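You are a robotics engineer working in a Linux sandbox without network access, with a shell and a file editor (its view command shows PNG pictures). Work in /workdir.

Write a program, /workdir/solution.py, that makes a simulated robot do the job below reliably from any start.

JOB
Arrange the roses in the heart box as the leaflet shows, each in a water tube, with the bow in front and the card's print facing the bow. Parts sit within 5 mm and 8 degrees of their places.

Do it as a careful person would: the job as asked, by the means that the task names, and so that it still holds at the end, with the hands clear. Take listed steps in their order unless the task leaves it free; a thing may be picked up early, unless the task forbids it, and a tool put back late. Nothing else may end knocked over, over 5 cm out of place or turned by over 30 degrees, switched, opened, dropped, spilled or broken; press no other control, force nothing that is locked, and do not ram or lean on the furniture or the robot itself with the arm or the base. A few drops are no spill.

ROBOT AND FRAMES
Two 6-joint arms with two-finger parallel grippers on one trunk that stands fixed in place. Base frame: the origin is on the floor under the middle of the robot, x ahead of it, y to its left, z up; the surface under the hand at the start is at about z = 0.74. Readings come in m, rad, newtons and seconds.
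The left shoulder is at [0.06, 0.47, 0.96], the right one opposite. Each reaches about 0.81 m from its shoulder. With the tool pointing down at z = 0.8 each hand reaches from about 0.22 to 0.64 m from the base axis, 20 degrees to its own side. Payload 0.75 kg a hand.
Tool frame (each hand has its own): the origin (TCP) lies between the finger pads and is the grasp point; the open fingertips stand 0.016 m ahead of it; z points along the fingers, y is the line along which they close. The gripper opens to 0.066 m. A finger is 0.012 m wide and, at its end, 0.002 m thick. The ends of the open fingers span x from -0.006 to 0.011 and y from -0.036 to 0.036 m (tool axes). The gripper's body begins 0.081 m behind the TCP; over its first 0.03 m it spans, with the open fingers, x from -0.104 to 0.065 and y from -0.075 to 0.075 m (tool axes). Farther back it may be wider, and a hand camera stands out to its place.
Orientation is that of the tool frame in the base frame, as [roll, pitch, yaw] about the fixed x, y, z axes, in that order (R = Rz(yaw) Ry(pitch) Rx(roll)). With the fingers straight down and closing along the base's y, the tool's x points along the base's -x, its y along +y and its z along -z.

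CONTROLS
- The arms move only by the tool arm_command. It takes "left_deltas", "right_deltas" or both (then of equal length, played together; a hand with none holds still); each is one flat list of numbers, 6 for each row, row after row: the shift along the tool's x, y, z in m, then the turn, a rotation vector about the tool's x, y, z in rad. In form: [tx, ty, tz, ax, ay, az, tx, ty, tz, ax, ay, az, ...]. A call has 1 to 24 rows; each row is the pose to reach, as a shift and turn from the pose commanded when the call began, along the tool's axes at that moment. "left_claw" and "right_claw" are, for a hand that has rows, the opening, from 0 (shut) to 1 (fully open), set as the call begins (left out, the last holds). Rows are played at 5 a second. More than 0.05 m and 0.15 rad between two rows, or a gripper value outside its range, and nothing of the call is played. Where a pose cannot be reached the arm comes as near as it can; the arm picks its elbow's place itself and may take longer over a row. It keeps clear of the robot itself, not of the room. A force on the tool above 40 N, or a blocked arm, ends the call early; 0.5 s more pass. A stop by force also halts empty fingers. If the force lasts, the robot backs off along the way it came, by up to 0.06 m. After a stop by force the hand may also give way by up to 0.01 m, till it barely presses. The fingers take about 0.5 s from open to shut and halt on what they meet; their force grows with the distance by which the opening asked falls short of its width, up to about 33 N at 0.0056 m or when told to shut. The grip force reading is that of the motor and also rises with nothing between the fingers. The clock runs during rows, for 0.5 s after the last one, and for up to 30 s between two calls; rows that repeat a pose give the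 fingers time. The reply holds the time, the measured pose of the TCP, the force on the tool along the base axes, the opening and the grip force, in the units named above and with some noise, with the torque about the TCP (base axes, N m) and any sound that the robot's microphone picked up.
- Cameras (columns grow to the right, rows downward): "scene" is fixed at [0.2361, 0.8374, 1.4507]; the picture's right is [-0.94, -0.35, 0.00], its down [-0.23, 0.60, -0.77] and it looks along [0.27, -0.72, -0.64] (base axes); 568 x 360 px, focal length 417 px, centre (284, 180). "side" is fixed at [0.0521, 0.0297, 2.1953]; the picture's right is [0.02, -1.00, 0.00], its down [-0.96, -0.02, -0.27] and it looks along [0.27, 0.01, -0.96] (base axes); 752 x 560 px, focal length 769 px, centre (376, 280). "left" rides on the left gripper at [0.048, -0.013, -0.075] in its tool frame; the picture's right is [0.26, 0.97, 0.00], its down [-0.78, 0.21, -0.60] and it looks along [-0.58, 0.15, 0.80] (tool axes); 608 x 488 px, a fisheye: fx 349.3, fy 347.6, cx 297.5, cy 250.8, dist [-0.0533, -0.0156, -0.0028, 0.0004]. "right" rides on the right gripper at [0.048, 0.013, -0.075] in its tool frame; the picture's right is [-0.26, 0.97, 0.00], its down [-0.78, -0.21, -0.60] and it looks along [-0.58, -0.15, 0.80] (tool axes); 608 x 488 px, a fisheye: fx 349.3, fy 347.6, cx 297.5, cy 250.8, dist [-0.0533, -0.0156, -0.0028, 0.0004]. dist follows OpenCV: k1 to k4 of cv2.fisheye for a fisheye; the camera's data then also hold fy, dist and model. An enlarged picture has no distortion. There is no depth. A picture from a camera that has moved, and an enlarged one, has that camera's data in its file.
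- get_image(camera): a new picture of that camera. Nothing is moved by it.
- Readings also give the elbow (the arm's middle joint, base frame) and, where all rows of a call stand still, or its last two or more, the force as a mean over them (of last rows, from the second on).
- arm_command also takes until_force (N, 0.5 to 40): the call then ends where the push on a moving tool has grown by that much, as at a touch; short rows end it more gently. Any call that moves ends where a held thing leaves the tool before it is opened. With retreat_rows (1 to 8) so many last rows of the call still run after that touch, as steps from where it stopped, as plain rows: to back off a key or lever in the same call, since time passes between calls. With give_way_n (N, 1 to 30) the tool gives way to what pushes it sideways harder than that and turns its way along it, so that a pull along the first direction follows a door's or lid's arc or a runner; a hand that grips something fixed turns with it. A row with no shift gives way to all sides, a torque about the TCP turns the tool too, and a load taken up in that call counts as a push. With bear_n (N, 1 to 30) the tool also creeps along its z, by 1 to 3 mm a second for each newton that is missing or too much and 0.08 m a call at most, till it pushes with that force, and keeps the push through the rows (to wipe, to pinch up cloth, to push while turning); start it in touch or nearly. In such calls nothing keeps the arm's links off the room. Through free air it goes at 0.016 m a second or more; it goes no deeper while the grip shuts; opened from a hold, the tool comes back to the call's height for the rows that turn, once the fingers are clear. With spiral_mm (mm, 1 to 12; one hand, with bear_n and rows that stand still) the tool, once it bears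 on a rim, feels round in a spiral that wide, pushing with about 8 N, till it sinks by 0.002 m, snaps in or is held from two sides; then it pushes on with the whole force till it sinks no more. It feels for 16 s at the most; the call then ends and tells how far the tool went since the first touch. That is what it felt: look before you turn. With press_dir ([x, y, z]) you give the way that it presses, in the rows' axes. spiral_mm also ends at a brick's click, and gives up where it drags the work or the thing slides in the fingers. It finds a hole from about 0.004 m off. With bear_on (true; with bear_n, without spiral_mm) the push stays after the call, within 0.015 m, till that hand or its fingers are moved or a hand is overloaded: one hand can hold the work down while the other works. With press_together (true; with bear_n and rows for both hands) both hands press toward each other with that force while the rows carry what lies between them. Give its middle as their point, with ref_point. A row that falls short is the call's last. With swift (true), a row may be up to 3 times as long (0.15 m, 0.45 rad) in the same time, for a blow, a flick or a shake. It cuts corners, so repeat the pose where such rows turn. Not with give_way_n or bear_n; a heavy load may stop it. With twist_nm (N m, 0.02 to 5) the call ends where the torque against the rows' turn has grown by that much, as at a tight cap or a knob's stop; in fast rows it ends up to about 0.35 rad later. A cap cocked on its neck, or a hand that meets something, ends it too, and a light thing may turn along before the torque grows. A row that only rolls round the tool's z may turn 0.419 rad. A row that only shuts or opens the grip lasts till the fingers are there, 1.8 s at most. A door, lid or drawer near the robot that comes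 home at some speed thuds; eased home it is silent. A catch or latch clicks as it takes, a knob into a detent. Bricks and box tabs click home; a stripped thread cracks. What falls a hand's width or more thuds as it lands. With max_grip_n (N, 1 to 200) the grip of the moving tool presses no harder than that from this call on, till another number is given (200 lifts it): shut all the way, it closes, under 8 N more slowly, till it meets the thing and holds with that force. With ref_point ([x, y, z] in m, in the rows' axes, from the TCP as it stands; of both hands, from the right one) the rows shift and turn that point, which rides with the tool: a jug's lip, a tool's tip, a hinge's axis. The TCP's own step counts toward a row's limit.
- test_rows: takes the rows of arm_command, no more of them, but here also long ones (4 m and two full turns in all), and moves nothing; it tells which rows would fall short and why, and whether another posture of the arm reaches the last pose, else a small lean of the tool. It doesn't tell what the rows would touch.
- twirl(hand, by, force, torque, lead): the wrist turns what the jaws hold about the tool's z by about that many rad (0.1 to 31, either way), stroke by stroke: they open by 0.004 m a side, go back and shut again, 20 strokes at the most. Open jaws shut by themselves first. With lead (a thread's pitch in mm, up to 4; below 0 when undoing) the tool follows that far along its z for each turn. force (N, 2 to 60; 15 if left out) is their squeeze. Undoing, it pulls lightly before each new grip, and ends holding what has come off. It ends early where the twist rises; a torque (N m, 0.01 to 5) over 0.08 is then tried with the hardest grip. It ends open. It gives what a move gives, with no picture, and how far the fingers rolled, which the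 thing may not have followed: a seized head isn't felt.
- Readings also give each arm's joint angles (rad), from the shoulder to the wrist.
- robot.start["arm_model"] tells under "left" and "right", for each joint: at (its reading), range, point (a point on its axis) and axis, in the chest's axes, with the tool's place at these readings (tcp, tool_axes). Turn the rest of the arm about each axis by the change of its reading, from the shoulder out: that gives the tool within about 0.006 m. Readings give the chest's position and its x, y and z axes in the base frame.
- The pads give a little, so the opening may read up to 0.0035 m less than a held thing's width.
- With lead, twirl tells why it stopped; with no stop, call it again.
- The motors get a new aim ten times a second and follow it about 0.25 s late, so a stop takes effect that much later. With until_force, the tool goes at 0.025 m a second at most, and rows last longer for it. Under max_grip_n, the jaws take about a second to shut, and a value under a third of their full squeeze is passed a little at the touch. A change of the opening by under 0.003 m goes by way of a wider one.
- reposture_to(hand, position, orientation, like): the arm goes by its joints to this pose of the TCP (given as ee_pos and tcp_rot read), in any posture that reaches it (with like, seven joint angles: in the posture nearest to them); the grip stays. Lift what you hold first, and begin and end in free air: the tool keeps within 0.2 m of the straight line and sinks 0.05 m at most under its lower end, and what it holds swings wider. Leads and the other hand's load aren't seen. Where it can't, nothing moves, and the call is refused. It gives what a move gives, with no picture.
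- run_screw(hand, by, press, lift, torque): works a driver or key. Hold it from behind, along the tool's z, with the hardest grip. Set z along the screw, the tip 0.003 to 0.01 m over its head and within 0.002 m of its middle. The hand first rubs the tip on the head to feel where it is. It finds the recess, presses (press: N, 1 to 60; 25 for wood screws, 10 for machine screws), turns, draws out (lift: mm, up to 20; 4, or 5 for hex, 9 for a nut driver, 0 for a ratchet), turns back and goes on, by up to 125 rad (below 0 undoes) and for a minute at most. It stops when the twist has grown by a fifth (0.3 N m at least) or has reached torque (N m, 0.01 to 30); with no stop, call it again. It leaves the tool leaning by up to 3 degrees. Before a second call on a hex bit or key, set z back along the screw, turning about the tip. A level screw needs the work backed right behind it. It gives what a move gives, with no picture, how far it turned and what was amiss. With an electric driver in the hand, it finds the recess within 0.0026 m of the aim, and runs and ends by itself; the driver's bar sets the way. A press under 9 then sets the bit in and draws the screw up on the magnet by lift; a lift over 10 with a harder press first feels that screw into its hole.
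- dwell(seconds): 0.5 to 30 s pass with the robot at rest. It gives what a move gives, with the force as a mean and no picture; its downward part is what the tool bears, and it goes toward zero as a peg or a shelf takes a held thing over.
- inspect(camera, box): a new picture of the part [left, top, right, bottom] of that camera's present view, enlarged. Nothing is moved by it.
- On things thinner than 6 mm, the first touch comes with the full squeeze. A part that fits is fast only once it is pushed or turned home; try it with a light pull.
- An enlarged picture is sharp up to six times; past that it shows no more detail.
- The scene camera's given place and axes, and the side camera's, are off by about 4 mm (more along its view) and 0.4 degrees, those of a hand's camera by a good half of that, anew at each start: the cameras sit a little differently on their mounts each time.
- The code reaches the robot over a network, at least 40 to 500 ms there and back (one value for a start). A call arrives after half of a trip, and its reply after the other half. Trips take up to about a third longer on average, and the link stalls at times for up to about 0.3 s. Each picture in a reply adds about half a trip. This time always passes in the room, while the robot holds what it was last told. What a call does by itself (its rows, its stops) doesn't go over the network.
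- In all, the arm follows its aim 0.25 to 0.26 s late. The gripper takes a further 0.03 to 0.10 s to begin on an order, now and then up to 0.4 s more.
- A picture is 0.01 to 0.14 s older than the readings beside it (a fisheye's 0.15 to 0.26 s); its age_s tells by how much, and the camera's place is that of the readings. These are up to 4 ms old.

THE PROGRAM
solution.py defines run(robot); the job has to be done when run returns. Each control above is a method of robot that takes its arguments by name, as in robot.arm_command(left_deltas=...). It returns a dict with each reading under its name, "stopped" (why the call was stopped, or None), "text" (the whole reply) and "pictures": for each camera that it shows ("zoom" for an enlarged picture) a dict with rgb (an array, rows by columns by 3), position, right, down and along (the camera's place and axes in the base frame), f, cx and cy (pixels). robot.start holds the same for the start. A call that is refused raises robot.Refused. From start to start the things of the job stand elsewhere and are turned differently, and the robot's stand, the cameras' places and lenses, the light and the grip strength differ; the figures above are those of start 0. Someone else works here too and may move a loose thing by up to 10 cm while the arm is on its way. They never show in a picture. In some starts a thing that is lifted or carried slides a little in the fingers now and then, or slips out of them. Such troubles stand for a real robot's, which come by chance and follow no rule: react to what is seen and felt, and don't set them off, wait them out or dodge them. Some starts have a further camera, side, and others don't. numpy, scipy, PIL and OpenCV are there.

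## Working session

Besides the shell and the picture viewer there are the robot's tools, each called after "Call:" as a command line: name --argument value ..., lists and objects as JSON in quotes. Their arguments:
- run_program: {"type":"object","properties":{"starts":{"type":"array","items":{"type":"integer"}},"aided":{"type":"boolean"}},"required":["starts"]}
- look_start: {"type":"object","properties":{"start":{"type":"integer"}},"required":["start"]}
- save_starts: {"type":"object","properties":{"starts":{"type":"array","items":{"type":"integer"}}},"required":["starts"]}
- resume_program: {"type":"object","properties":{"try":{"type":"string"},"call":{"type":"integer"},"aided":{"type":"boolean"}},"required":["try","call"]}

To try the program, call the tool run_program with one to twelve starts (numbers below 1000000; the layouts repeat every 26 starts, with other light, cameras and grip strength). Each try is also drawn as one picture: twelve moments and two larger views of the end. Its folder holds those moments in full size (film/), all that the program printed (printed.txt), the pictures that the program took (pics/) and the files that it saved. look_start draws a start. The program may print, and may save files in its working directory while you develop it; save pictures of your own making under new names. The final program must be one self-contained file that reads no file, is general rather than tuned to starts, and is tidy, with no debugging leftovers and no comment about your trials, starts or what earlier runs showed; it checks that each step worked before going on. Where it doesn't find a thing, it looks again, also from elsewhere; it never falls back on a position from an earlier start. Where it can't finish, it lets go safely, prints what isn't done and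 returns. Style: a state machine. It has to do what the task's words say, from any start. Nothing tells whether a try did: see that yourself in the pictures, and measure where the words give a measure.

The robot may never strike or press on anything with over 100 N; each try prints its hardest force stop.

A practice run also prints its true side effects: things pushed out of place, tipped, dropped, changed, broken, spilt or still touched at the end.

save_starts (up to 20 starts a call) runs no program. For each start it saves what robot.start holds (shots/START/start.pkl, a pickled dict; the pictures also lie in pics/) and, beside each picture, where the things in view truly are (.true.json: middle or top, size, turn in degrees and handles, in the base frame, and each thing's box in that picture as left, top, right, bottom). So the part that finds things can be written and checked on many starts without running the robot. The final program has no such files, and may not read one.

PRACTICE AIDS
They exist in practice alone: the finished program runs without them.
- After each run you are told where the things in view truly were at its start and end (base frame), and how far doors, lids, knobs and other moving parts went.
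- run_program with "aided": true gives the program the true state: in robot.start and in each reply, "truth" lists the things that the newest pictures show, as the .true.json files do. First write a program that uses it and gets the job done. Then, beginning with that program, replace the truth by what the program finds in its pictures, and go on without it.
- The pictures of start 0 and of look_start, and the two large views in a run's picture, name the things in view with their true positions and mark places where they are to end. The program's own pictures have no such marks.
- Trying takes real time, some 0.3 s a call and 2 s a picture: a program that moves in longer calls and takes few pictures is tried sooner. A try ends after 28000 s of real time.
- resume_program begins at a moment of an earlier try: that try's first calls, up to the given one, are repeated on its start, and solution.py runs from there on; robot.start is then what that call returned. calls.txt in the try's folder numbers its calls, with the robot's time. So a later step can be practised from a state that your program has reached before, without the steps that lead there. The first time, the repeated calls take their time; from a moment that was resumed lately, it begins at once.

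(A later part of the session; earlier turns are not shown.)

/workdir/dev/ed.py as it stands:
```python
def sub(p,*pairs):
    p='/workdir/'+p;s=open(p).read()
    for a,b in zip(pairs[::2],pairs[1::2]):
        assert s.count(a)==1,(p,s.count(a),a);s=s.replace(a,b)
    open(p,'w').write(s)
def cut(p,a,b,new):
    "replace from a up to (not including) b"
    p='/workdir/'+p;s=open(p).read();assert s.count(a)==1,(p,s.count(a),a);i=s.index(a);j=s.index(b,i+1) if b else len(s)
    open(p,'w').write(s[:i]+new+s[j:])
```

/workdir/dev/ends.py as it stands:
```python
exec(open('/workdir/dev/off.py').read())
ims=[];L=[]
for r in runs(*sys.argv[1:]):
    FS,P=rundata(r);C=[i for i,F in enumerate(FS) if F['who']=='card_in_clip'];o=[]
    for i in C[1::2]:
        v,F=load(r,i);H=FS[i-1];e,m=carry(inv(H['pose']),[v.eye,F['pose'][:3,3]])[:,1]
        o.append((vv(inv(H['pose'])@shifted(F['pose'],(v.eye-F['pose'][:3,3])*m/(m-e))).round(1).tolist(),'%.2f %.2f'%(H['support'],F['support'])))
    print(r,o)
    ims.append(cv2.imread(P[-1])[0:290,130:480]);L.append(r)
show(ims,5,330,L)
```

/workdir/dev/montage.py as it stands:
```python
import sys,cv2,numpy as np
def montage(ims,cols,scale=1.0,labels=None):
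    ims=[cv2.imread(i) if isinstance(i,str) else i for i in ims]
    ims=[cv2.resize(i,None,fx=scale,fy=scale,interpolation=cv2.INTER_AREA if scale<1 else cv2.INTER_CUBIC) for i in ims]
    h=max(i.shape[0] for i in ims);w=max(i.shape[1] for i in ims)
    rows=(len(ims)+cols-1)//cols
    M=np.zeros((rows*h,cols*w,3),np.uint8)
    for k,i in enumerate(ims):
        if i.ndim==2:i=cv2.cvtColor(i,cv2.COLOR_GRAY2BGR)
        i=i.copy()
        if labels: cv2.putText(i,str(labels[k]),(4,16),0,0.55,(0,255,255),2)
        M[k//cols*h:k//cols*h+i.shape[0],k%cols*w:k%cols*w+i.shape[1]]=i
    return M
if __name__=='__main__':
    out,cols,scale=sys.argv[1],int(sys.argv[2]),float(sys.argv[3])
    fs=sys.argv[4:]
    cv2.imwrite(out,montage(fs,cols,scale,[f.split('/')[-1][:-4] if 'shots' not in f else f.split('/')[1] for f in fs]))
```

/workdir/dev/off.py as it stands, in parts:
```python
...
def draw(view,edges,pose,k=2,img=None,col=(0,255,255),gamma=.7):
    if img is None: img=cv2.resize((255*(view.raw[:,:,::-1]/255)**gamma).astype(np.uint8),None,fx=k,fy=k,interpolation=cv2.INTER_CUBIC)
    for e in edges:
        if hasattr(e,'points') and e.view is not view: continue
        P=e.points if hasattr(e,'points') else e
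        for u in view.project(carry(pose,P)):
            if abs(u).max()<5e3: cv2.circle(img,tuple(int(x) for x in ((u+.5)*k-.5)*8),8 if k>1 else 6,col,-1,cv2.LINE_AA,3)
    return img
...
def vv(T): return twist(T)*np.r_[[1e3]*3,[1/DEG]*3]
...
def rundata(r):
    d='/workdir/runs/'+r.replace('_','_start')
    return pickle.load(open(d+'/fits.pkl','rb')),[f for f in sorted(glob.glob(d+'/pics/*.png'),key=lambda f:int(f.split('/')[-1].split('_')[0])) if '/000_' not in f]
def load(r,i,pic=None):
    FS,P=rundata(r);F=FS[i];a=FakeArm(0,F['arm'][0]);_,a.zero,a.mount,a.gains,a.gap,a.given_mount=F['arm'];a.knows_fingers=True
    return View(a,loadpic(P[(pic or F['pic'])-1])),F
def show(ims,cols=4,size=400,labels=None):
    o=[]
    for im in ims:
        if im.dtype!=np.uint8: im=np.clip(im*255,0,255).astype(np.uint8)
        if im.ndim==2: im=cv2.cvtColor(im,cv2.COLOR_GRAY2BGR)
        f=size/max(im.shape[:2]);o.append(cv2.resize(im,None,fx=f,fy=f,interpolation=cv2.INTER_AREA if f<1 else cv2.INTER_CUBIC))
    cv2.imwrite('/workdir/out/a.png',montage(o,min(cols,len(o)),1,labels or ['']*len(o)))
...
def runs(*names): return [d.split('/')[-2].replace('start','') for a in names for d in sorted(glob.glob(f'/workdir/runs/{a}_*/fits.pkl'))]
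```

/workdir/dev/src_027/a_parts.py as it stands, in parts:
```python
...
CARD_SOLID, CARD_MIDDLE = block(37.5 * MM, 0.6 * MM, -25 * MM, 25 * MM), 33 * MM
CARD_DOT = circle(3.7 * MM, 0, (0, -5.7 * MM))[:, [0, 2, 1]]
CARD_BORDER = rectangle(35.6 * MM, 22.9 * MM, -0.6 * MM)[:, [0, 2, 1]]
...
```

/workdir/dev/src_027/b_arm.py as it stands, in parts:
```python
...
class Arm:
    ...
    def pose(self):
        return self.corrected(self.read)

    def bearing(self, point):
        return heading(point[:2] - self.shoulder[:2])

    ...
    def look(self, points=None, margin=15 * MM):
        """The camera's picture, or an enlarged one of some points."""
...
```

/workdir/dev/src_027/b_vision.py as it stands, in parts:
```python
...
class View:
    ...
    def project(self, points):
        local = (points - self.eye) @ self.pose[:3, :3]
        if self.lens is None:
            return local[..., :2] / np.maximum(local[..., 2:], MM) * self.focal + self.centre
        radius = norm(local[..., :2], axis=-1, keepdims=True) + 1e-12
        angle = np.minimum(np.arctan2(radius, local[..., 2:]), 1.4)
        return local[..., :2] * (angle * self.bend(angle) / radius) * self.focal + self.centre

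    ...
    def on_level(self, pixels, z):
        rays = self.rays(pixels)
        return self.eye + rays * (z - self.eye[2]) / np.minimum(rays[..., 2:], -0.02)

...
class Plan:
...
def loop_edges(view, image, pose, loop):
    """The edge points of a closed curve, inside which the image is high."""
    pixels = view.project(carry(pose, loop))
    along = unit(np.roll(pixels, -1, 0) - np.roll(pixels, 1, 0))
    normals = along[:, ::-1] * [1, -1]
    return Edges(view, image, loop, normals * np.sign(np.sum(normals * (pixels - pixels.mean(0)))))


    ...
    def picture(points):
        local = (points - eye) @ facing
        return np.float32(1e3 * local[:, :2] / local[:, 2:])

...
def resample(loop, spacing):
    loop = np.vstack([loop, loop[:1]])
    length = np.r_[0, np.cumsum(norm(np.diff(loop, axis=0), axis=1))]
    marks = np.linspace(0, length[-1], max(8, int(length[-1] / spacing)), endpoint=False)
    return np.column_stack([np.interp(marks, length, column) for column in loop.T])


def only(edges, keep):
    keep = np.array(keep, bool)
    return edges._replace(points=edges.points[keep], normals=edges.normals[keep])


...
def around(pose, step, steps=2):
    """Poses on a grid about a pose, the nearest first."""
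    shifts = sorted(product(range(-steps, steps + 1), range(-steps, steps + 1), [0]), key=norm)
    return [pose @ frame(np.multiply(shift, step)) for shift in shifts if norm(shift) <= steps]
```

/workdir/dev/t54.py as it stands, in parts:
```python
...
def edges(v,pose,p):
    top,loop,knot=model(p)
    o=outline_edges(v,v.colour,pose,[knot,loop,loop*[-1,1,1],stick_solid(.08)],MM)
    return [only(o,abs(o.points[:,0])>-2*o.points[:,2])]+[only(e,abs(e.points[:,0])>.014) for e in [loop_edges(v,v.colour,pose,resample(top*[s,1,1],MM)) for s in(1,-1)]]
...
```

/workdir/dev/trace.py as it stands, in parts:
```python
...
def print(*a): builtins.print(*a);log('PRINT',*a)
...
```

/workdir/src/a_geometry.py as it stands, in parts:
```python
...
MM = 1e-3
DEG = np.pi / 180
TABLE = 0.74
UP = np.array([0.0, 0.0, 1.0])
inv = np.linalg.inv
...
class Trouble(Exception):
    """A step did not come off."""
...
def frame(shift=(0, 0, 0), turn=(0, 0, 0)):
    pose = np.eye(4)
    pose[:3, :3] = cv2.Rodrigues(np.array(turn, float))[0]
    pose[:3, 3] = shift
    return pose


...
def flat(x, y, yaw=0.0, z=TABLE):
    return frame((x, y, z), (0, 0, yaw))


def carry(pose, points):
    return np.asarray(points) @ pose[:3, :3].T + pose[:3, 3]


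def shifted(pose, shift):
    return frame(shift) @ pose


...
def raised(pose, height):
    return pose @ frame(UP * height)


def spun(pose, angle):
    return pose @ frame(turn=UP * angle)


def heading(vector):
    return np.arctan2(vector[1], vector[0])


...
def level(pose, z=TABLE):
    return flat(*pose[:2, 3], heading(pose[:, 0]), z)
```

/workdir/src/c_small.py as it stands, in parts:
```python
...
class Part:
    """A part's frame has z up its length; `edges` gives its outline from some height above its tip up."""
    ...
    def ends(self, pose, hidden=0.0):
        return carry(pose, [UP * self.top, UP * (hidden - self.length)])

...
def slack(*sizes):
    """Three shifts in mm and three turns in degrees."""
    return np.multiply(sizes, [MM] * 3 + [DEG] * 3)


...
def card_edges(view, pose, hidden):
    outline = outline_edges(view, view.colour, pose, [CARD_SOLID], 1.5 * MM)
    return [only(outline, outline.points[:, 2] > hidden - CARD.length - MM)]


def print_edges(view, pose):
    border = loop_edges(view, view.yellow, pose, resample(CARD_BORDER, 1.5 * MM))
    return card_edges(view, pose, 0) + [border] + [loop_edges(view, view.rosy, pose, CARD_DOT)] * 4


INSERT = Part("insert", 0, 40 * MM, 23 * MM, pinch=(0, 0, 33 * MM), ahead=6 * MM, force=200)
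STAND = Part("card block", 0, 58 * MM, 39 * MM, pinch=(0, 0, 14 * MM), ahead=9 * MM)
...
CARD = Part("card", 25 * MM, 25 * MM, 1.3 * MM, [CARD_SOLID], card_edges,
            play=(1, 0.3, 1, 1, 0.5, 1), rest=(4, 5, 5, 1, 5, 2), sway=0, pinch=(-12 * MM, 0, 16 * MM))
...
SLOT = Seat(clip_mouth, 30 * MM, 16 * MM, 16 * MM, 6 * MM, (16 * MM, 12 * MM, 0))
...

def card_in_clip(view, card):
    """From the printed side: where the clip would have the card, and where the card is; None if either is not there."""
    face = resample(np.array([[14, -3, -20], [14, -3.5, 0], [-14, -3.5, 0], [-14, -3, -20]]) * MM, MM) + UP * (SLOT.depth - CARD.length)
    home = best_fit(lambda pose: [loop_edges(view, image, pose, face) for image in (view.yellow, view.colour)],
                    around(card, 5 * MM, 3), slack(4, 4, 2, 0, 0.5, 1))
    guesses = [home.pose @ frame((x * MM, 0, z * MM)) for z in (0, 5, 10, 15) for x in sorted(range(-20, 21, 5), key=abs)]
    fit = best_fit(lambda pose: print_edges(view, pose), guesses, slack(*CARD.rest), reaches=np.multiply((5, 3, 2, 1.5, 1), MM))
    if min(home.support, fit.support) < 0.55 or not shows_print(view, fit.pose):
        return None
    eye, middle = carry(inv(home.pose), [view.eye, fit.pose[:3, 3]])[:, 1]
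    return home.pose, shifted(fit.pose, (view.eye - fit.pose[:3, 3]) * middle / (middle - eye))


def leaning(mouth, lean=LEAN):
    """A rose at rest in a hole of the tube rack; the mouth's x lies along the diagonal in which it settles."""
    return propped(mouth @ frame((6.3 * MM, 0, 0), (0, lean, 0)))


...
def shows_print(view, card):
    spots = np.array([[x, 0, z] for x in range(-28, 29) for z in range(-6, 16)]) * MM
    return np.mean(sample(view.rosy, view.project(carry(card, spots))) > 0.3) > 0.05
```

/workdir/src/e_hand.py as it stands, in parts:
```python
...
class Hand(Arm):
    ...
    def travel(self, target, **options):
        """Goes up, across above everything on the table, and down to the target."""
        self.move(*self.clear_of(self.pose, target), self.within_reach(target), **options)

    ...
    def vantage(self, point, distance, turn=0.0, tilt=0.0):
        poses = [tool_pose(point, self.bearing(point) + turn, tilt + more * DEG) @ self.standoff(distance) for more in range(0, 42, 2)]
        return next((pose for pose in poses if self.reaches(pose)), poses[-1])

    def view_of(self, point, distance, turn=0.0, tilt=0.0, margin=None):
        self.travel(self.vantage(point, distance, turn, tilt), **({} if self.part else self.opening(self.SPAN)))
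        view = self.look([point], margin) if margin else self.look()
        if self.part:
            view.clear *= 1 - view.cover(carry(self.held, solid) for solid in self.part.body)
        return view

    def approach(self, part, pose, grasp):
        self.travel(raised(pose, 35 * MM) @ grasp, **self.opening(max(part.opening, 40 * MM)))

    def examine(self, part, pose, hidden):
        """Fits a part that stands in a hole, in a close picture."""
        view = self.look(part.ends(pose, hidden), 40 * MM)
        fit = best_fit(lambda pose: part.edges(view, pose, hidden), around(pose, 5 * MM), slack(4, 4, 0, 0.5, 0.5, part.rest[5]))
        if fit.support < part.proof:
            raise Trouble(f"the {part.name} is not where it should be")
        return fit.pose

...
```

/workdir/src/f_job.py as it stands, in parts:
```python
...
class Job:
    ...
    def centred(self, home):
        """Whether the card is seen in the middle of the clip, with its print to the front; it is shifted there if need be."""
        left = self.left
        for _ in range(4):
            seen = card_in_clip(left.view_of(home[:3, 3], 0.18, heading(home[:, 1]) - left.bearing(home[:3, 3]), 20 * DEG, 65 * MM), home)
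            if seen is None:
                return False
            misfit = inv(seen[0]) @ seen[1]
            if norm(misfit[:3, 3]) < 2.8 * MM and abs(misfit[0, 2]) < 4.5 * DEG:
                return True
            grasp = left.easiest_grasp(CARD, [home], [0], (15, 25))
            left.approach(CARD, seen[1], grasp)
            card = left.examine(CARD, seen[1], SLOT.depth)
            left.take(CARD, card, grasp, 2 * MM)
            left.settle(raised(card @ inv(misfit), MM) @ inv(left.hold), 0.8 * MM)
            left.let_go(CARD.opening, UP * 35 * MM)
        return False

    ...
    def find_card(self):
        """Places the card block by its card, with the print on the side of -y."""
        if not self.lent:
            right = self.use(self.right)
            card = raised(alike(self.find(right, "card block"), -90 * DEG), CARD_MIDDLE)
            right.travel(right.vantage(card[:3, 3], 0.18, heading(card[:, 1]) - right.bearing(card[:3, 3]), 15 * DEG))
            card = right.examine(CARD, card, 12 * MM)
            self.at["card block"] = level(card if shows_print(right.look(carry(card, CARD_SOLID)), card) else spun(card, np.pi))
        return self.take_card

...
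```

Call:
resume_program --try "027_start250" --call 566

```text
start 250: the program ran to its end; ended at 1051 s after 84 calls; force stops 0; side effects: none; picture: runs/028_start250/film.png
truly, at the start (base frame, m): heart box middle [0.467, -0.052, 0.783], turned -97.0 degrees; tube insert middle [0.492, 0.271, 0.765], turned -90.0 degrees; capped water tube middle [0.237, 0.058, 0.785], turned -95.0 degrees; short red rose middle [0.473, -0.322, 0.81], turned -92.0 degrees; capped water tube middle [0.233, 0.01, 0.785], turned -95.0 degrees; short pink rose middle [0.395, -0.241, 0.81], turned -45.0 degrees; capped water tube middle [0.228, -0.038, 0.785], turned -95.0 degrees; short pink rose middle [0.552, -0.326, 0.81], turned 2.0 degrees; capped water tube middle [0.224, -0.086, 0.785], turned -95.0 degrees; short white rose middle [0.391, -0.4, 0.81], turned 49.0 degrees; capped water tube middle [0.285, 0.053, 0.785], turned -95.0 degrees; short red rose middle [0.471, -0.402, 0.81], turned 96.0 degrees; capped water tube middle [0.28, 0.005, 0.785], turned -95.0 degrees; short red rose middle [0.394, -0.32, 0.81], turned 143.0 degrees; capped water tube middle [0.276, -0.042, 0.785], turned -95.0 degrees; short red rose middle [0.551, -0.406, 0.81], turned -170.0 degrees
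truly, at the end (base frame, m): heart box middle [0.42, 0.142, 0.783], turned -90.0 degrees; tube insert middle [0.42, 0.141, 0.769], turned -90.0 degrees; capped water tube middle [0.496, 0.103, 0.784], turned -45.0 degrees; short red rose middle [0.457, 0.064, 0.815], turned -79.0 degrees; capped water tube middle [0.496, 0.181, 0.784], turned -40.0 degrees; short pink rose middle [0.418, 0.103, 0.815], turned -64.0 degrees; capped water tube middle [0.457, 0.064, 0.784], turned -36.0 degrees; short pink rose middle [0.418, 0.181, 0.815], turned 14.0 degrees; capped water tube middle [0.456, 0.219, 0.784], turned 0.0 degrees; short white rose middle [0.457, 0.142, 0.815], turned 54.0 degrees; capped water tube middle [0.457, 0.141, 0.784], turned -91.0 degrees; short red rose middle [0.495, 0.18, 0.815], turned 135.0 degrees; capped water tube middle [0.418, 0.102, 0.784], turned -33.0 degrees; short red rose middle [0.496, 0.102, 0.815], turned 95.0 degrees; capped water tube middle [0.418, 0.18, 0.784], turned -35.0 degrees; short red rose middle [0.379, 0.141, 0.815], turned -180.0 degrees
```

```bash
cd /workdir && cut -c1-130 runs/028_start250/log.txt | grep -v -E "settle|move right carry"
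```

```text
STATE find_card the card t=0 call 567 cpu 1 MB 103
    fit#0 recognise card block sup 0.99 n 109 [-1.2  0.8 -1.1  0.   0.   6.6]
    fit#1 recognise card block sup 0.99 n 109 [-1.1  0.9 -1.2  0.   0.   1.7]
    fit#2 recognise card block sup 0.99 n 109 [-1.1  0.9 -1.2  0.   0.   0.1]
    fit#3 examine sup 0.78 n 103 [ 1.6 11.   0.  -0.4  0.2 -3.8]
STATE take_card the card t=896 call 573 cpu 1 MB 132
STATE lend_stand the card t=896 call 573 cpu 1 MB 132
    grip 39.4
  TROUBLE let go for a test
STATE recover the card t=913 call 580 cpu 1 MB 132
    move right recover [ 0.3 -0.8 -0.8 -0.3 -0.1 -0.1] gap 66.0
    fit#4 find_box  sup 0.76 n 96 [-0.7  2.1 -1.4  0.   0.  -0.1]
    fit#5 card_in_clip sup 0.78 n 192 [ 3.5 -1.2  4.4  0.   0.3 -0.2]
    fit#6 card_in_clip sup 0.32 n 370 [-21.1   4.    9.9  -0.5   6.9   1.8]
STATE find_card the card t=933 call 592 cpu 4 MB 136
    fit#7 recognise card block sup 0.65 n 144 [-2.4 -0.6  0.5  0.   0.   8.9]
    fit#8 recognise card block sup 0.60 n 143 [ 0.4 -0.2  0.2  0.   0.   4.5]
    fit#9 recognise card block sup 0.84 n 108 [ 0.3 -0.4 -1.   0.   0.   8.2]
    fit#10 recognise card block sup 0.88 n 108 [ 0.2 -0.3 -1.4  0.   0.   3.5]
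    fit#11 recognise card block sup 0.93 n 109 [ 0.2 -0.2 -2.   0.   0.  -0. ]
    fit#12 examine sup 0.72 n 103 [ 3.5 -1.8  0.   0.  -0.2  0.9]
STATE take_card the card t=949 call 600 cpu 4 MB 136
    fit#13 examine sup 0.68 n 102 [-9.4 -2.4  0.   1.3  0.1  0.5]
    grip 0.5
    move left take_card [-0.5 -1.6  2.8 -0.2  0.  -0.2] gap 0.5
STATE set_part the card t=970 call 607 cpu 5 MB 136
    change 0.003 pic 13
    fit#14 fit_held sup 0.86 n 139 [-1.1 -0.5 -1.7  2.3  0.1  0.7]
    fit#15 find_mouth sup 0.98 n 168 [ 2.4  2.5  0.   0.   0.  -0. ]
    move left _db [ 0.6  0.3  0.1 -0.1  0.1 -0.2] gap 0.5
    fit#16 fit_held sup 0.82 n 22 [ 0.  -0.   0.  -0.3 -0.   0.2]
    move left _db [-0.7 -0.4  0.4  0.1  0.1  0.2] gap 0.5
STATE check_part the card t=982 call 617 cpu 5 MB 143
    fit#17 card_in_clip sup 0.84 n 192 [ 1.1 -3.2  3.3  0.   0.3 -0.5]
    fit#18 card_in_clip sup 0.85 n 420 [ 9.7  5.6 -5.  -5.1  0.6  0.4]
    fit#19 examine sup 0.94 n 98 [-2.7  3.6 -0.   0.4  0.3  0.3]
    grip 0.2
    move left centred [ 0.7 -1.2  1.  -0.  -0.1  0.1] gap 0.2
    fit#20 card_in_clip sup 0.88 n 192 [ 0.8 -3.4  3.6  0.   0.3 -0.3]
    fit#21 card_in_clip sup 0.86 n 420 [ 0.6  4.9 -4.9 -2.3  0.2  0.2]
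    grip 39.3
STATE recover putting the card block back t=1028 call 639 cpu 6 MB 143
    move right recover [-0.  -1.2  0.5 -0.   0.1 -0.3] gap 66.0
STATE check_stand putting the card block back t=1035 call 644 cpu 6 MB 143
    fit#22 recognise bare block sup 0.73 n 116 [ 0.4 -3.5  0.8  0.   0.   4.5]
    fit#23 recognise bare block sup 0.73 n 116 [ 0.1 -3.5  0.8  0.   0.  -0.3]
STATE review  t=1040 call 646 cpu 6 MB 143
END t=1051
```

```bash
cd /workdir && python3 dev/fits.py 028_250:2,3,11,12,13,14,22,21 -w -s 400 -c 4
```

```text
(no output)
```

View /workdir/out/a.png

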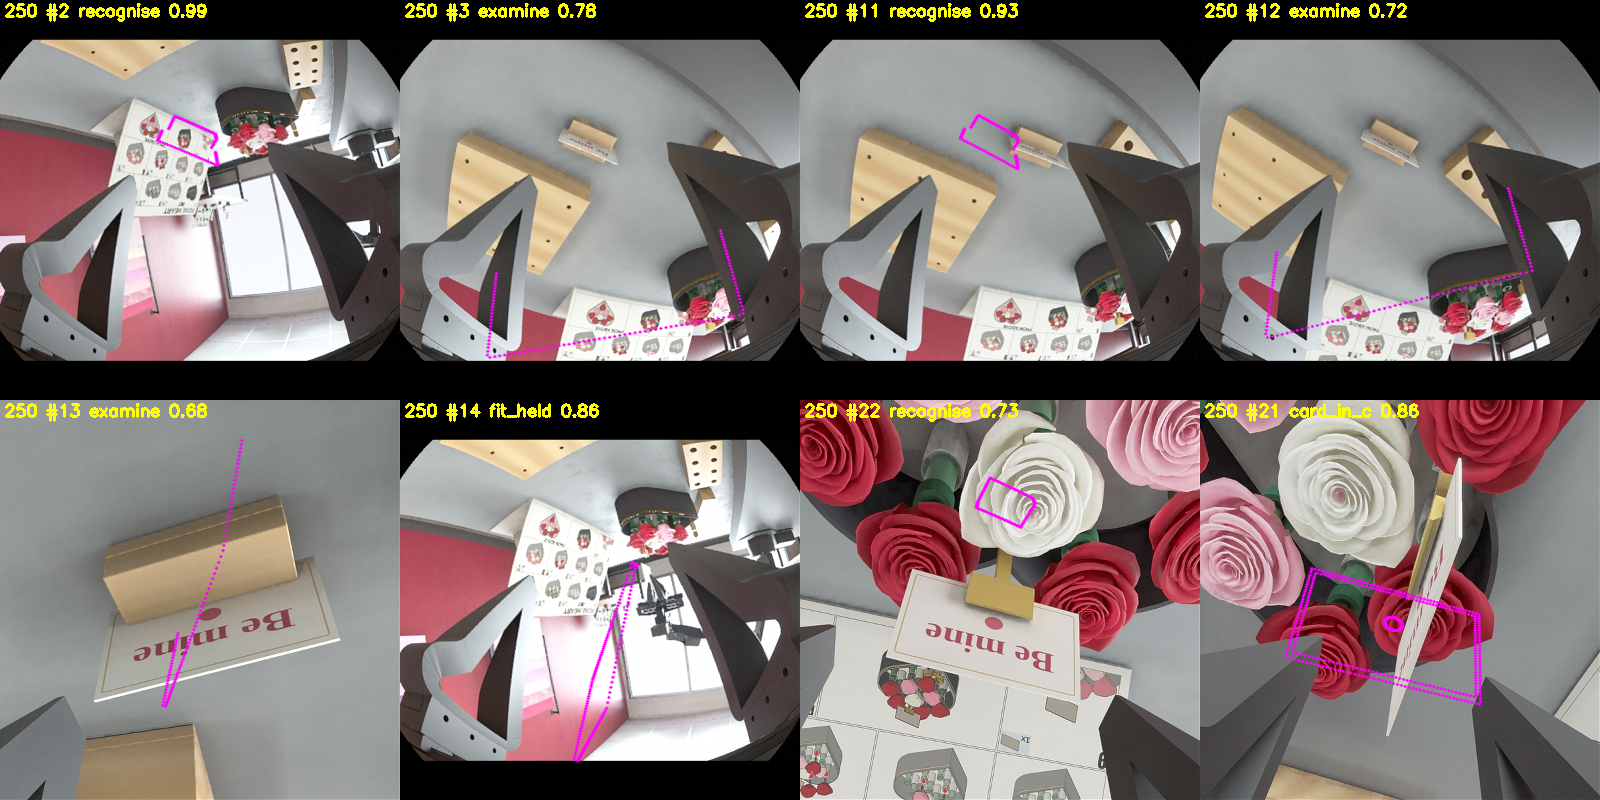

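```bash
cd /workdir && cat > dev/t71.py <<'E'
exec(open('/workdir/dev/off.py').read())
np.set_printoptions(precision=1)
S=[(r,i) for r in runs('021','022','027') for i,F in enumerate(rundata(r)[0]) if F['who']=='examine' and F['state']=='find_card']
T=[(r,i) for r in runs('021','022','027') for i,F in enumerate(rundata(r)[0]) if F['who']=='examine' and F['state']=='take_card']
if __name__=='__main__':
    ims=[];L=[]
    for Q in (S,T):
      for s in sorted(Q,key=lambda s:rundata(s[0])[0][s[1]]['support'])[:4]:
        v,F=load(*s);print(s,F['support'].round(2),vv(inv(F['guess'])@F['pose']))
        ims.append(draw(v,card_edges(v,F['guess'],.012),F['guess'],1,draw(v,card_edges(v,F['pose'],.012),F['pose'],1,col=(255,0,255)),col=(255,0,0)));L.append('%s %d'%s)
    show(ims,4,400,L)
    print([vv(inv(F['guess'])@F['pose'])[:2].round(0).tolist() for F in (rundata(r)[0][i] for r,i in S)])
E
python3 dev/t71.py
```

```text
('022_239', 299) 0.71 [-4.3 -0.5  0.   0.3  0.6  0.5]
('022_242', 289) 0.72 [-2.1  1.   0.   0.3  0.5  0.6]
('027_11', 249) 0.72 [ 6.7 -1.6  0.  -0.1  0.4  0.6]
('022_226', 292) 0.72 [-2.6 -0.6  0.   0.3  0.5  0.4]
('021_214', 250) 0.6 [-1.   2.8  0.   0.1  0.2 -1. ]
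('027_11', 250) 0.65 [-0.9 -3.2  0.   1.3  0.   0.6]
('021_217', 243) 0.72 [ 1.3  3.1  0.  -0.1 -0.1 -0.4]
('027_251', 262) 0.75 [-5.5  0.9  0.   1.5  0.5  0.9]
[[1.0, 1.0], [-1.0, 2.0], [-1.0, 2.0], [-3.0, -2.0], [0.0, -2.0], [-1.0, -0.0], [-0.0, 1.0], [2.0, 1.0], [1.0, -2.0], [-0.0, 2.0], [6.0, 0.0], [-4.0, -1.0], [2.0, -0.0], [-3.0, -1.0], [-1.0, 1.0], [0.0, 3.0], [-4.0, -0.0], [-2.0, 1.0], [0.0, 4.0], [0.0, -0.0], [7.0, -2.0], [1.0, 1.0], [0.0, 12.0], [5.0, -4.0], [-3.0, 0.0], [0.0, 3.0], [-0.0, 2.0], [-2.0, 1.0], [0.0, -2.0], [-0.0, -1.0]]
```

View /workdir/out/a.png

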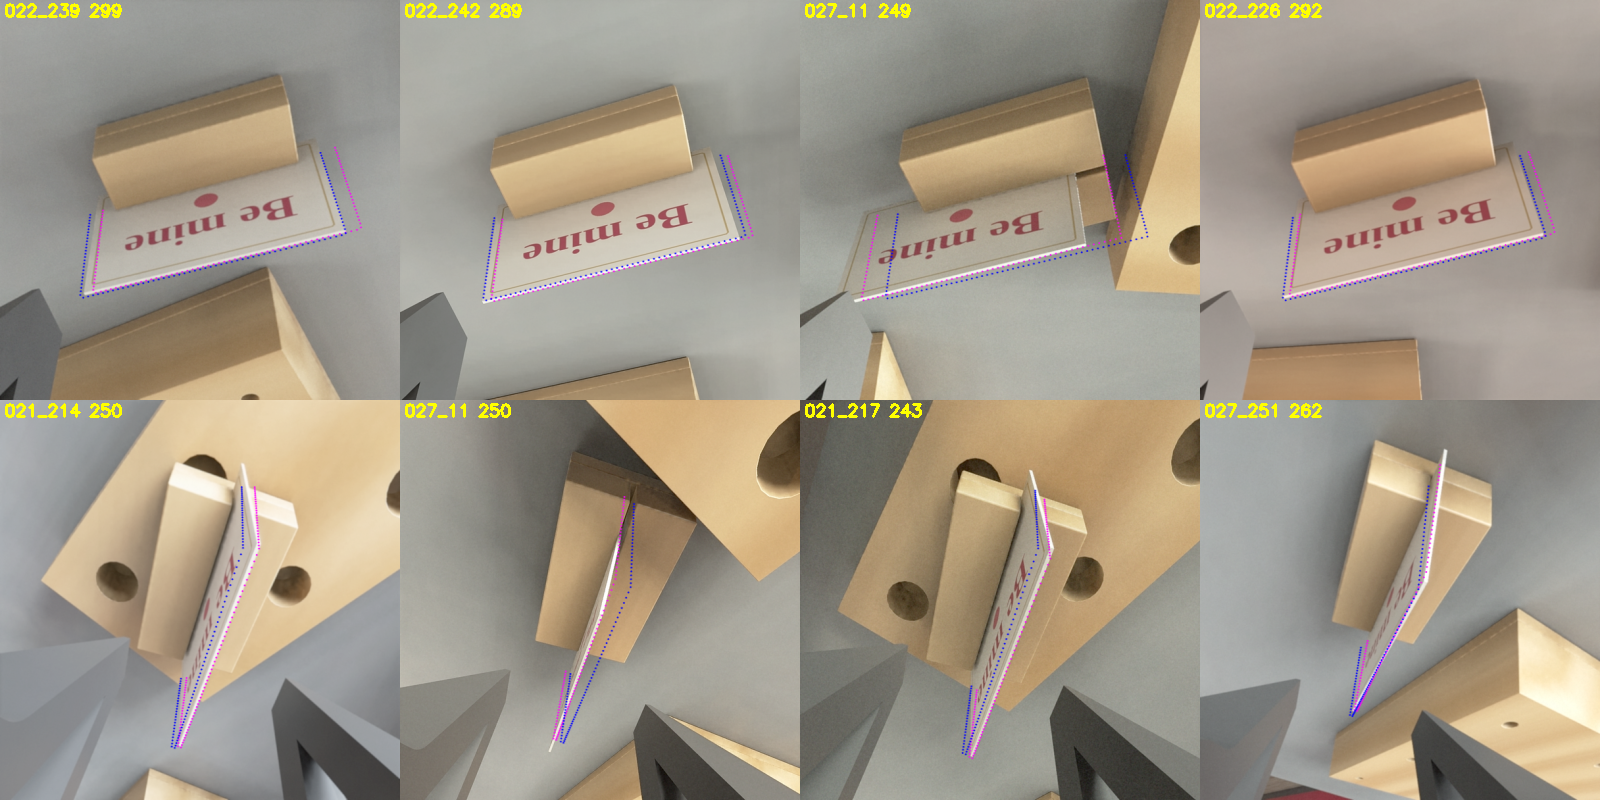

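```bash
cd /workdir && cat > /tmp/e.py <<'E'
exec(open('/workdir/dev/ed.py').read())
cut('src/c_small.py','def print_edges(','INSERT = Part(','''def print_edges(view, pose, hidden):
    border = loop_edges(view, view.yellow, pose, resample(CARD_BORDER, 1.5 * MM))
    dot = loop_edges(view, view.rosy, pose, CARD_DOT)
    return card_edges(view, pose, hidden) + [only(edges, edges.points[:, 2] > hidden - CARD.length) for edges in [border] + [dot] * 4]


''')
cut('src/c_small.py','def card_in_clip(','def leaning(','''def find_print(view, card, hidden):
    """A card that shows its print, in the plane of a given pose; None if it is not there."""
    guesses = [card @ frame((x * MM, 0, z * MM)) for z in (0, 5, -5, 10, 15) for x in sorted(range(-25, 26, 5), key=abs)]
    fit = best_fit(lambda pose: print_edges(view, pose, hidden), guesses, slack(*CARD.rest), 0.78, reaches=np.multiply((5, 3, 2, 1.5, 1), MM))
    if fit.support < 0.52 or not shows_print(view, fit.pose):
        return None
    eye, middle = carry(inv(card), [view.eye, fit.pose[:3, 3]])[:, 1]
    return shifted(fit.pose, (view.eye - fit.pose[:3, 3]) * middle / (middle - eye))


def card_in_clip(view, card):
    """From the printed side: where the clip would have the card, and where the card is; None if either is not there."""
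    face = resample(np.array([[14, -3, -20], [14, -3.5, 0], [-14, -3.5, 0], [-14, -3, -20]]) * MM, MM) + UP * (SLOT.depth - CARD.length)
    home = best_fit(lambda pose: [loop_edges(view, image, pose, face) for image in (view.yellow, view.colour)],
                    around(card, 5 * MM, 3), slack(4, 4, 2, 0, 0.5, 1))
    card = find_print(view, home.pose, 0) if home.support > 0.55 else None
    return None if card is None else (home.pose, card)


''')
sub('src/f_job.py','''            right.travel(right.vantage(card[:3, 3], 0.18, heading(card[:, 1]) - right.bearing(card[:3, 3]), 15 * DEG))
            card = right.examine(CARD, card, 12 * MM)
            self.at["card block"] = level(card if shows_print(right.look(carry(card, CARD_SOLID)), card) else spun(card, np.pi))
''','''            view = right.view_of_face(card)
            card = find_print(view, card, 17 * MM) if shows_print(view, card) else spun(card, np.pi)
            if card is None:
                raise Trouble("the card does not stand in its block")
            self.at["card block"] = level(card)
''','''left.view_of(home[:3, 3], 0.18, heading(home[:, 1]) - left.bearing(home[:3, 3]), 20 * DEG, 65 * MM)''','left.view_of_face(home)')
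sub('src/e_hand.py','''    def approach(self''','''    def view_of_face(self, card):
        return self.view_of(card[:3, 3], 0.18, heading(card[:, 1]) - self.bearing(card[:3, 3]), 20 * DEG, 65 * MM)

    def approach(self''','''in a close picture."""
        view = self.look(part.ends(pose, hidden), 40 * MM)
        fit = best_fit(lambda pose: part.edges(view, pose, hidden), around(pose, 5 * MM), slack(4, 4, 0, 0.5, 0.5, part.rest[5]))
''','''in a close picture; a card, which that shows on edge, only across its face."""
        view, along = self.look(part.ends(pose, hidden), 40 * MM), 0 if part is CARD else 1
        fit = best_fit(lambda pose: part.edges(view, pose, hidden), around(pose, np.multiply((along, 1, 0), 5 * MM)),
                       slack(4 * along, 4, 0, 0.5, 0.5, part.rest[5]))
''')
E
python3 /tmp/e.py && cat > dev/t72.py <<'E'
exec(open('/workdir/dev/t71.py').read().split("if __name__")[0])
_bf=best_fit;L=[]
def best_fit(*a,**k):
    f=_bf(*a,**k);L.append(f.support);return f
X={}
for s in S:
    v,F=load(*s);p=find_print(v,F['guess'],17*MM);X[s[0]]=(F['pose'],p);o='%s %d %s %.2f %s'%(*s,shows_print(v,F['guess']),L[-1],p is not None and vv(inv(F['guess'])@p))
    t=[t for t in T if t[0]==s[0] and t[1]==s[1]+1]
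    if t:
        v,G=load(*t[0]);g=raised(level(G['guess']@inv(F['pose'])@p,G['guess'][2,3]),0)
        f=best_fit(lambda pose: card_edges(v,pose,.012), around(g, np.multiply((0, 1, 0), 5 * MM)),slack(0, 4, 0, 0.5, 0.5, 2));o+=' edge-on %.2f (was %.2f) %s'%(f.support,G['support'],vv(inv(g)@f.pose)[[1,3,5]])
    print(o)
E
python3 dev/t72.py; python3 dev/t67.py | awk -F'new' '{print $2}' | tr '\n' ';' | sed 's/  */ /g'
```

```text
021_212 246 True 0.99 [0.6 0.  2.1 1.6 0.2 0.1] edge-on 1.00 (was 1.00) [1.1 2.2 0. ]
021_214 249 True 0.89 [-1.2  0.   3.3  1.1 -0.2 -0.2] edge-on 0.70 (was 0.60) [ 4.3 -0.9 -0.3]
021_215 244 True 1.00 [-1.3  0.   2.5  1.3  0.4  0.4] edge-on 1.00 (was 1.00) [ 2.7  1.9 -0.1]
021_216 242 True 0.97 [ 1.5  0.  -1.2  1.  -0.1  0.3] edge-on 0.74 (was 0.95) [ 3.3  3.4 -0.5]
021_217 242 True 1.00 [ 0.7 -0.  -2.   1.   0.6  0.9] edge-on 0.78 (was 0.72) [ 0.3 -2.7  0.4]
021_218 247 True 0.99 [-1.2  0.  -0.1  1.3  0.5  0.4] edge-on 0.82 (was 1.00) [ 3.9 -0.5 -0.3]
021_219 261 True 1.00 [-0.6  0.   1.7  1.   0.2  0.3] edge-on 0.83 (was 0.80) [-3.9  2.1  0.2]
021_220 233 True 1.00 [1.7 0.  2.1 0.9 0.2 0.6] edge-on 0.95 (was 1.00) [ 3.1  2.7 -0.4]
021_221 237 True 0.97 [ 0.5  0.  -1.4  0.6  0.4  0.3] edge-on 0.77 (was 0.78) [-3.9  1.5 -0.2]
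022_222 293 True 1.00 [-0.6 -0.   3.2  1.7  0.1 -0.1] edge-on 1.00 (was 1.00) [2.5 2.2 0. ]
022_223 298 True 0.97 [2.6 0.  1.6 1.5 0.3 0.5] edge-on 0.78 (was 0.77) [-0.4  1.7 -0.5]
022_224 298 True 1.00 [-0.5 -0.  -0.8  1.1  0.8  0.7] edge-on 0.80 (was 0.83) [-3.5  2.   0.1]
022_225 293 True 0.99 [-1.5  0.   0.7  0.8  0.2  0.1] edge-on 0.79 (was 0.77) [-1.4  2.3 -0.7]
022_226 292 True 0.96 [0.2 0.  0.1 0.9 0.4 0.3] edge-on 0.94 (was 0.95) [0.4 2.6 0. ]
022_227 289 True 1.00 [-1.6  0.   2.1  1.1  0.6  0.5] edge-on 1.00 (was 0.99) [-0.6  1.7 -0.3]
022_228 289 True 0.99 [-0.1 -0.   4.2  1.4  0.   0.2] edge-on 1.00 (was 1.00) [ 1.   1.7 -0.1]
022_239 299 True 0.99 [-0.7  0.   0.2  0.9  0.6  0.4] edge-on 1.00 (was 1.00) [ 1.   2.6 -0.1]
022_242 289 True 1.00 [1.  0.  2.5 1.2 0.2 0.3] edge-on 0.98 (was 1.00) [2.9 2.6 0.1]
022_246 270 True 1.00 [-0.6  0.   5.2  0.6  0.5  0.5] edge-on 1.00 (was 1.00) [5.8 2.5 0.1]
027_11 242 True 1.00 [ 0.3  0.  -0.2  1.   0.5  0.4]
027_11 249 True 1.00 [15.9  0.   0.5  3.7  0.8  0.9] edge-on 0.66 (was 0.65) [-3.8  3.2 -0.5]
027_209 253 True 1.00 [0.8 0.  1.8 1.2 0.3 0.2] edge-on 1.00 (was 1.00) [ 2.  2. -0.]
027_250 261 True 1.00 [-1.   0.   1.6  0.8  0.6  0.5] edge-on 0.77 (was 0.83) [ 8.1  2.  -4.5]
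027_251 261 True 0.96 [ 1.2  0.  -3.4  0.5  0.4  0.2] edge-on 0.83 (was 0.75) [-2.1  2.1 -0.3]
027_252 258 True 0.96 [-0.2  0.   1.6  1.1  0.3  0.1] edge-on 0.91 (was 0.90) [-1.3  1.6  0.3]
027_253 252 True 1.00 [-0.5  0.   4.   1.4  0.2  0.4] edge-on 0.91 (was 1.00) [ 1.   3.6 -0.7]
027_254 255 True 0.96 [-0.4  0.   2.7  1.2  0.1  0.3] edge-on 1.00 (was 1.00) [ 1.7  1.9 -0.1]
027_255 253 True 0.97 [-1.7 -0.   1.9  1.4  0.4  0.3] edge-on 0.95 (was 1.00) [-2.   1.2  0.1]
027_256 254 True 1.00 [ 0.9 -0.  -1.2  1.7 -0.   0.2] edge-on 0.96 (was 0.99) [ 1.6  3.3 -0.2]
027_257 255 True 1.00 [-0.2 -0.  -0.5  1.3  0.2  0.4] edge-on 1.00 (was 1.00) [-1.7  1.5  0.1]
 [ 1.6 -0. 0.7 -2. 0.7 0.5] 0.79 0.1s; [ 0. 0. -0.9 -0.4 -0. 0.1] 0.77 2.3s; [-1.4 0. -0.8 -0.4 0.8 1.4] 0.87 0.4s; [ 2. 0. -1.1 0.7 0.4 -0.1] 0.85 0.1s; [-1. 0. 1.2 -3.3 -0.3 -0.2] 0.82 0.1s; [-0.8 0. 1. -2.9 -0.7 0.1] 0.88 0.1s; [ 0.7 0. 0.9 -3. 0.4 0. ] 0.89 0.1s; [ 4.6 0. -2.2 2.9 0.1 -0.2] 0.82 0.1s; [ 1.9 0. 0.7 -2.3 -0.4 -0.2] 0.85 0.1s; [ 7.7 0. -1.8 1.7 -0. 0.1] 0.84 0.2s; [ 3.5 0. -1.1 0.8 -0.3 0.4] 0.85 0.1s; [ 0.4 0. -1.3 1.3 -0.5 0.3] 0.84 0.1s; [-0.7 -0. 0.8 -3.1 -0.5 0.2] 0.89 0.1s; [ 0.1 -0. 1.4 -4.6 -0.3 -0.2] 0.84 0.1s; [ 1. -0. 0.5 -2.4 -0.3 -0.3] 0.84 0.4s; [ 9.4 -0. 0.4 -2.2 0.4 -0.4] 0.85 0.3s; [ 0.8 0. 0.2 -1.1 -0.9 0.7] 0.84 0.1s; [ 6. 0. -1. 0.8 -0.1 -0.3] 0.84 0.1s; [ 1.5 0. -1.1 1.1 -0.5 -1.3] 0.83 0.1s; [-1.6 0. 1. -2.6 0.6 0.5] 0.80 0.1s; [-0.3 0. 1.1 -3.9 -0.1 1.2] 0.79 0.1s; [-2.2 0. 1.6 -5.3 -0.6 0.3] 0.82 0.1s; [-2.3 0. 1.4 -4.6 -0.7 -0.5] 0.81 0.1s; [-0.6 0. 0.8 -2.5 -1. 0. ] 0.81 0.1s; [ 3.7 0. -0.1 -0.8 0.6 -0.3] 0.89 0.1s; [ 2. 0. 0.2 -0.8 0.4 1.1] 0.89 0.1s; [-0.6 0. -0.2 -0.9 -0.9 -0.5] 0.82 0.1s; [ 3.3 0. 1.4 -4.8 0.8 1. ] 0.89 0.3s; [ 2.2 0. 0.7 -2.5 0.1 1.6] 0.88 0.1s; [ 0.1 0.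 -0.6 0.4 0.8 0.2] 0.88 0.1s; [ 3.6 0. 0.8 -2.6 0.3 1. ] 0.89 0.1s; [ 0.7 0. 1.1 -4.1 0.1 1.4] 0.89 0.3s;
```

```bash
cd /workdir && cat > /tmp/e.py <<'E'
exec(open('/workdir/dev/ed.py').read())
sub('src/f_job.py','''            self.at["card block"] = level(card)
''','''            self.at["card block"] = flat(*view.on_level(view.project(card[:3, 3]), TABLE + CARD_MIDDLE)[:2], heading(card[:, 0]))
''')
E
python3 /tmp/e.py && sed -i "s/F\['who'\]=='card_in_clip'\];o=\[\]/F['who']=='find_print' and F['state']!='find_card'];o=[]/; s/for i in C\[1::2\]/for i in C/" dev/ends.py && python3 dev/mock.py 16 | grep -v "^Not done" && dev/mk.sh dev/trace.py
```

```text
16 t=922 cpu 12 {'lend_stand': {'lent': 1.0}, 'take_card': {'lean': 14.898}}
```

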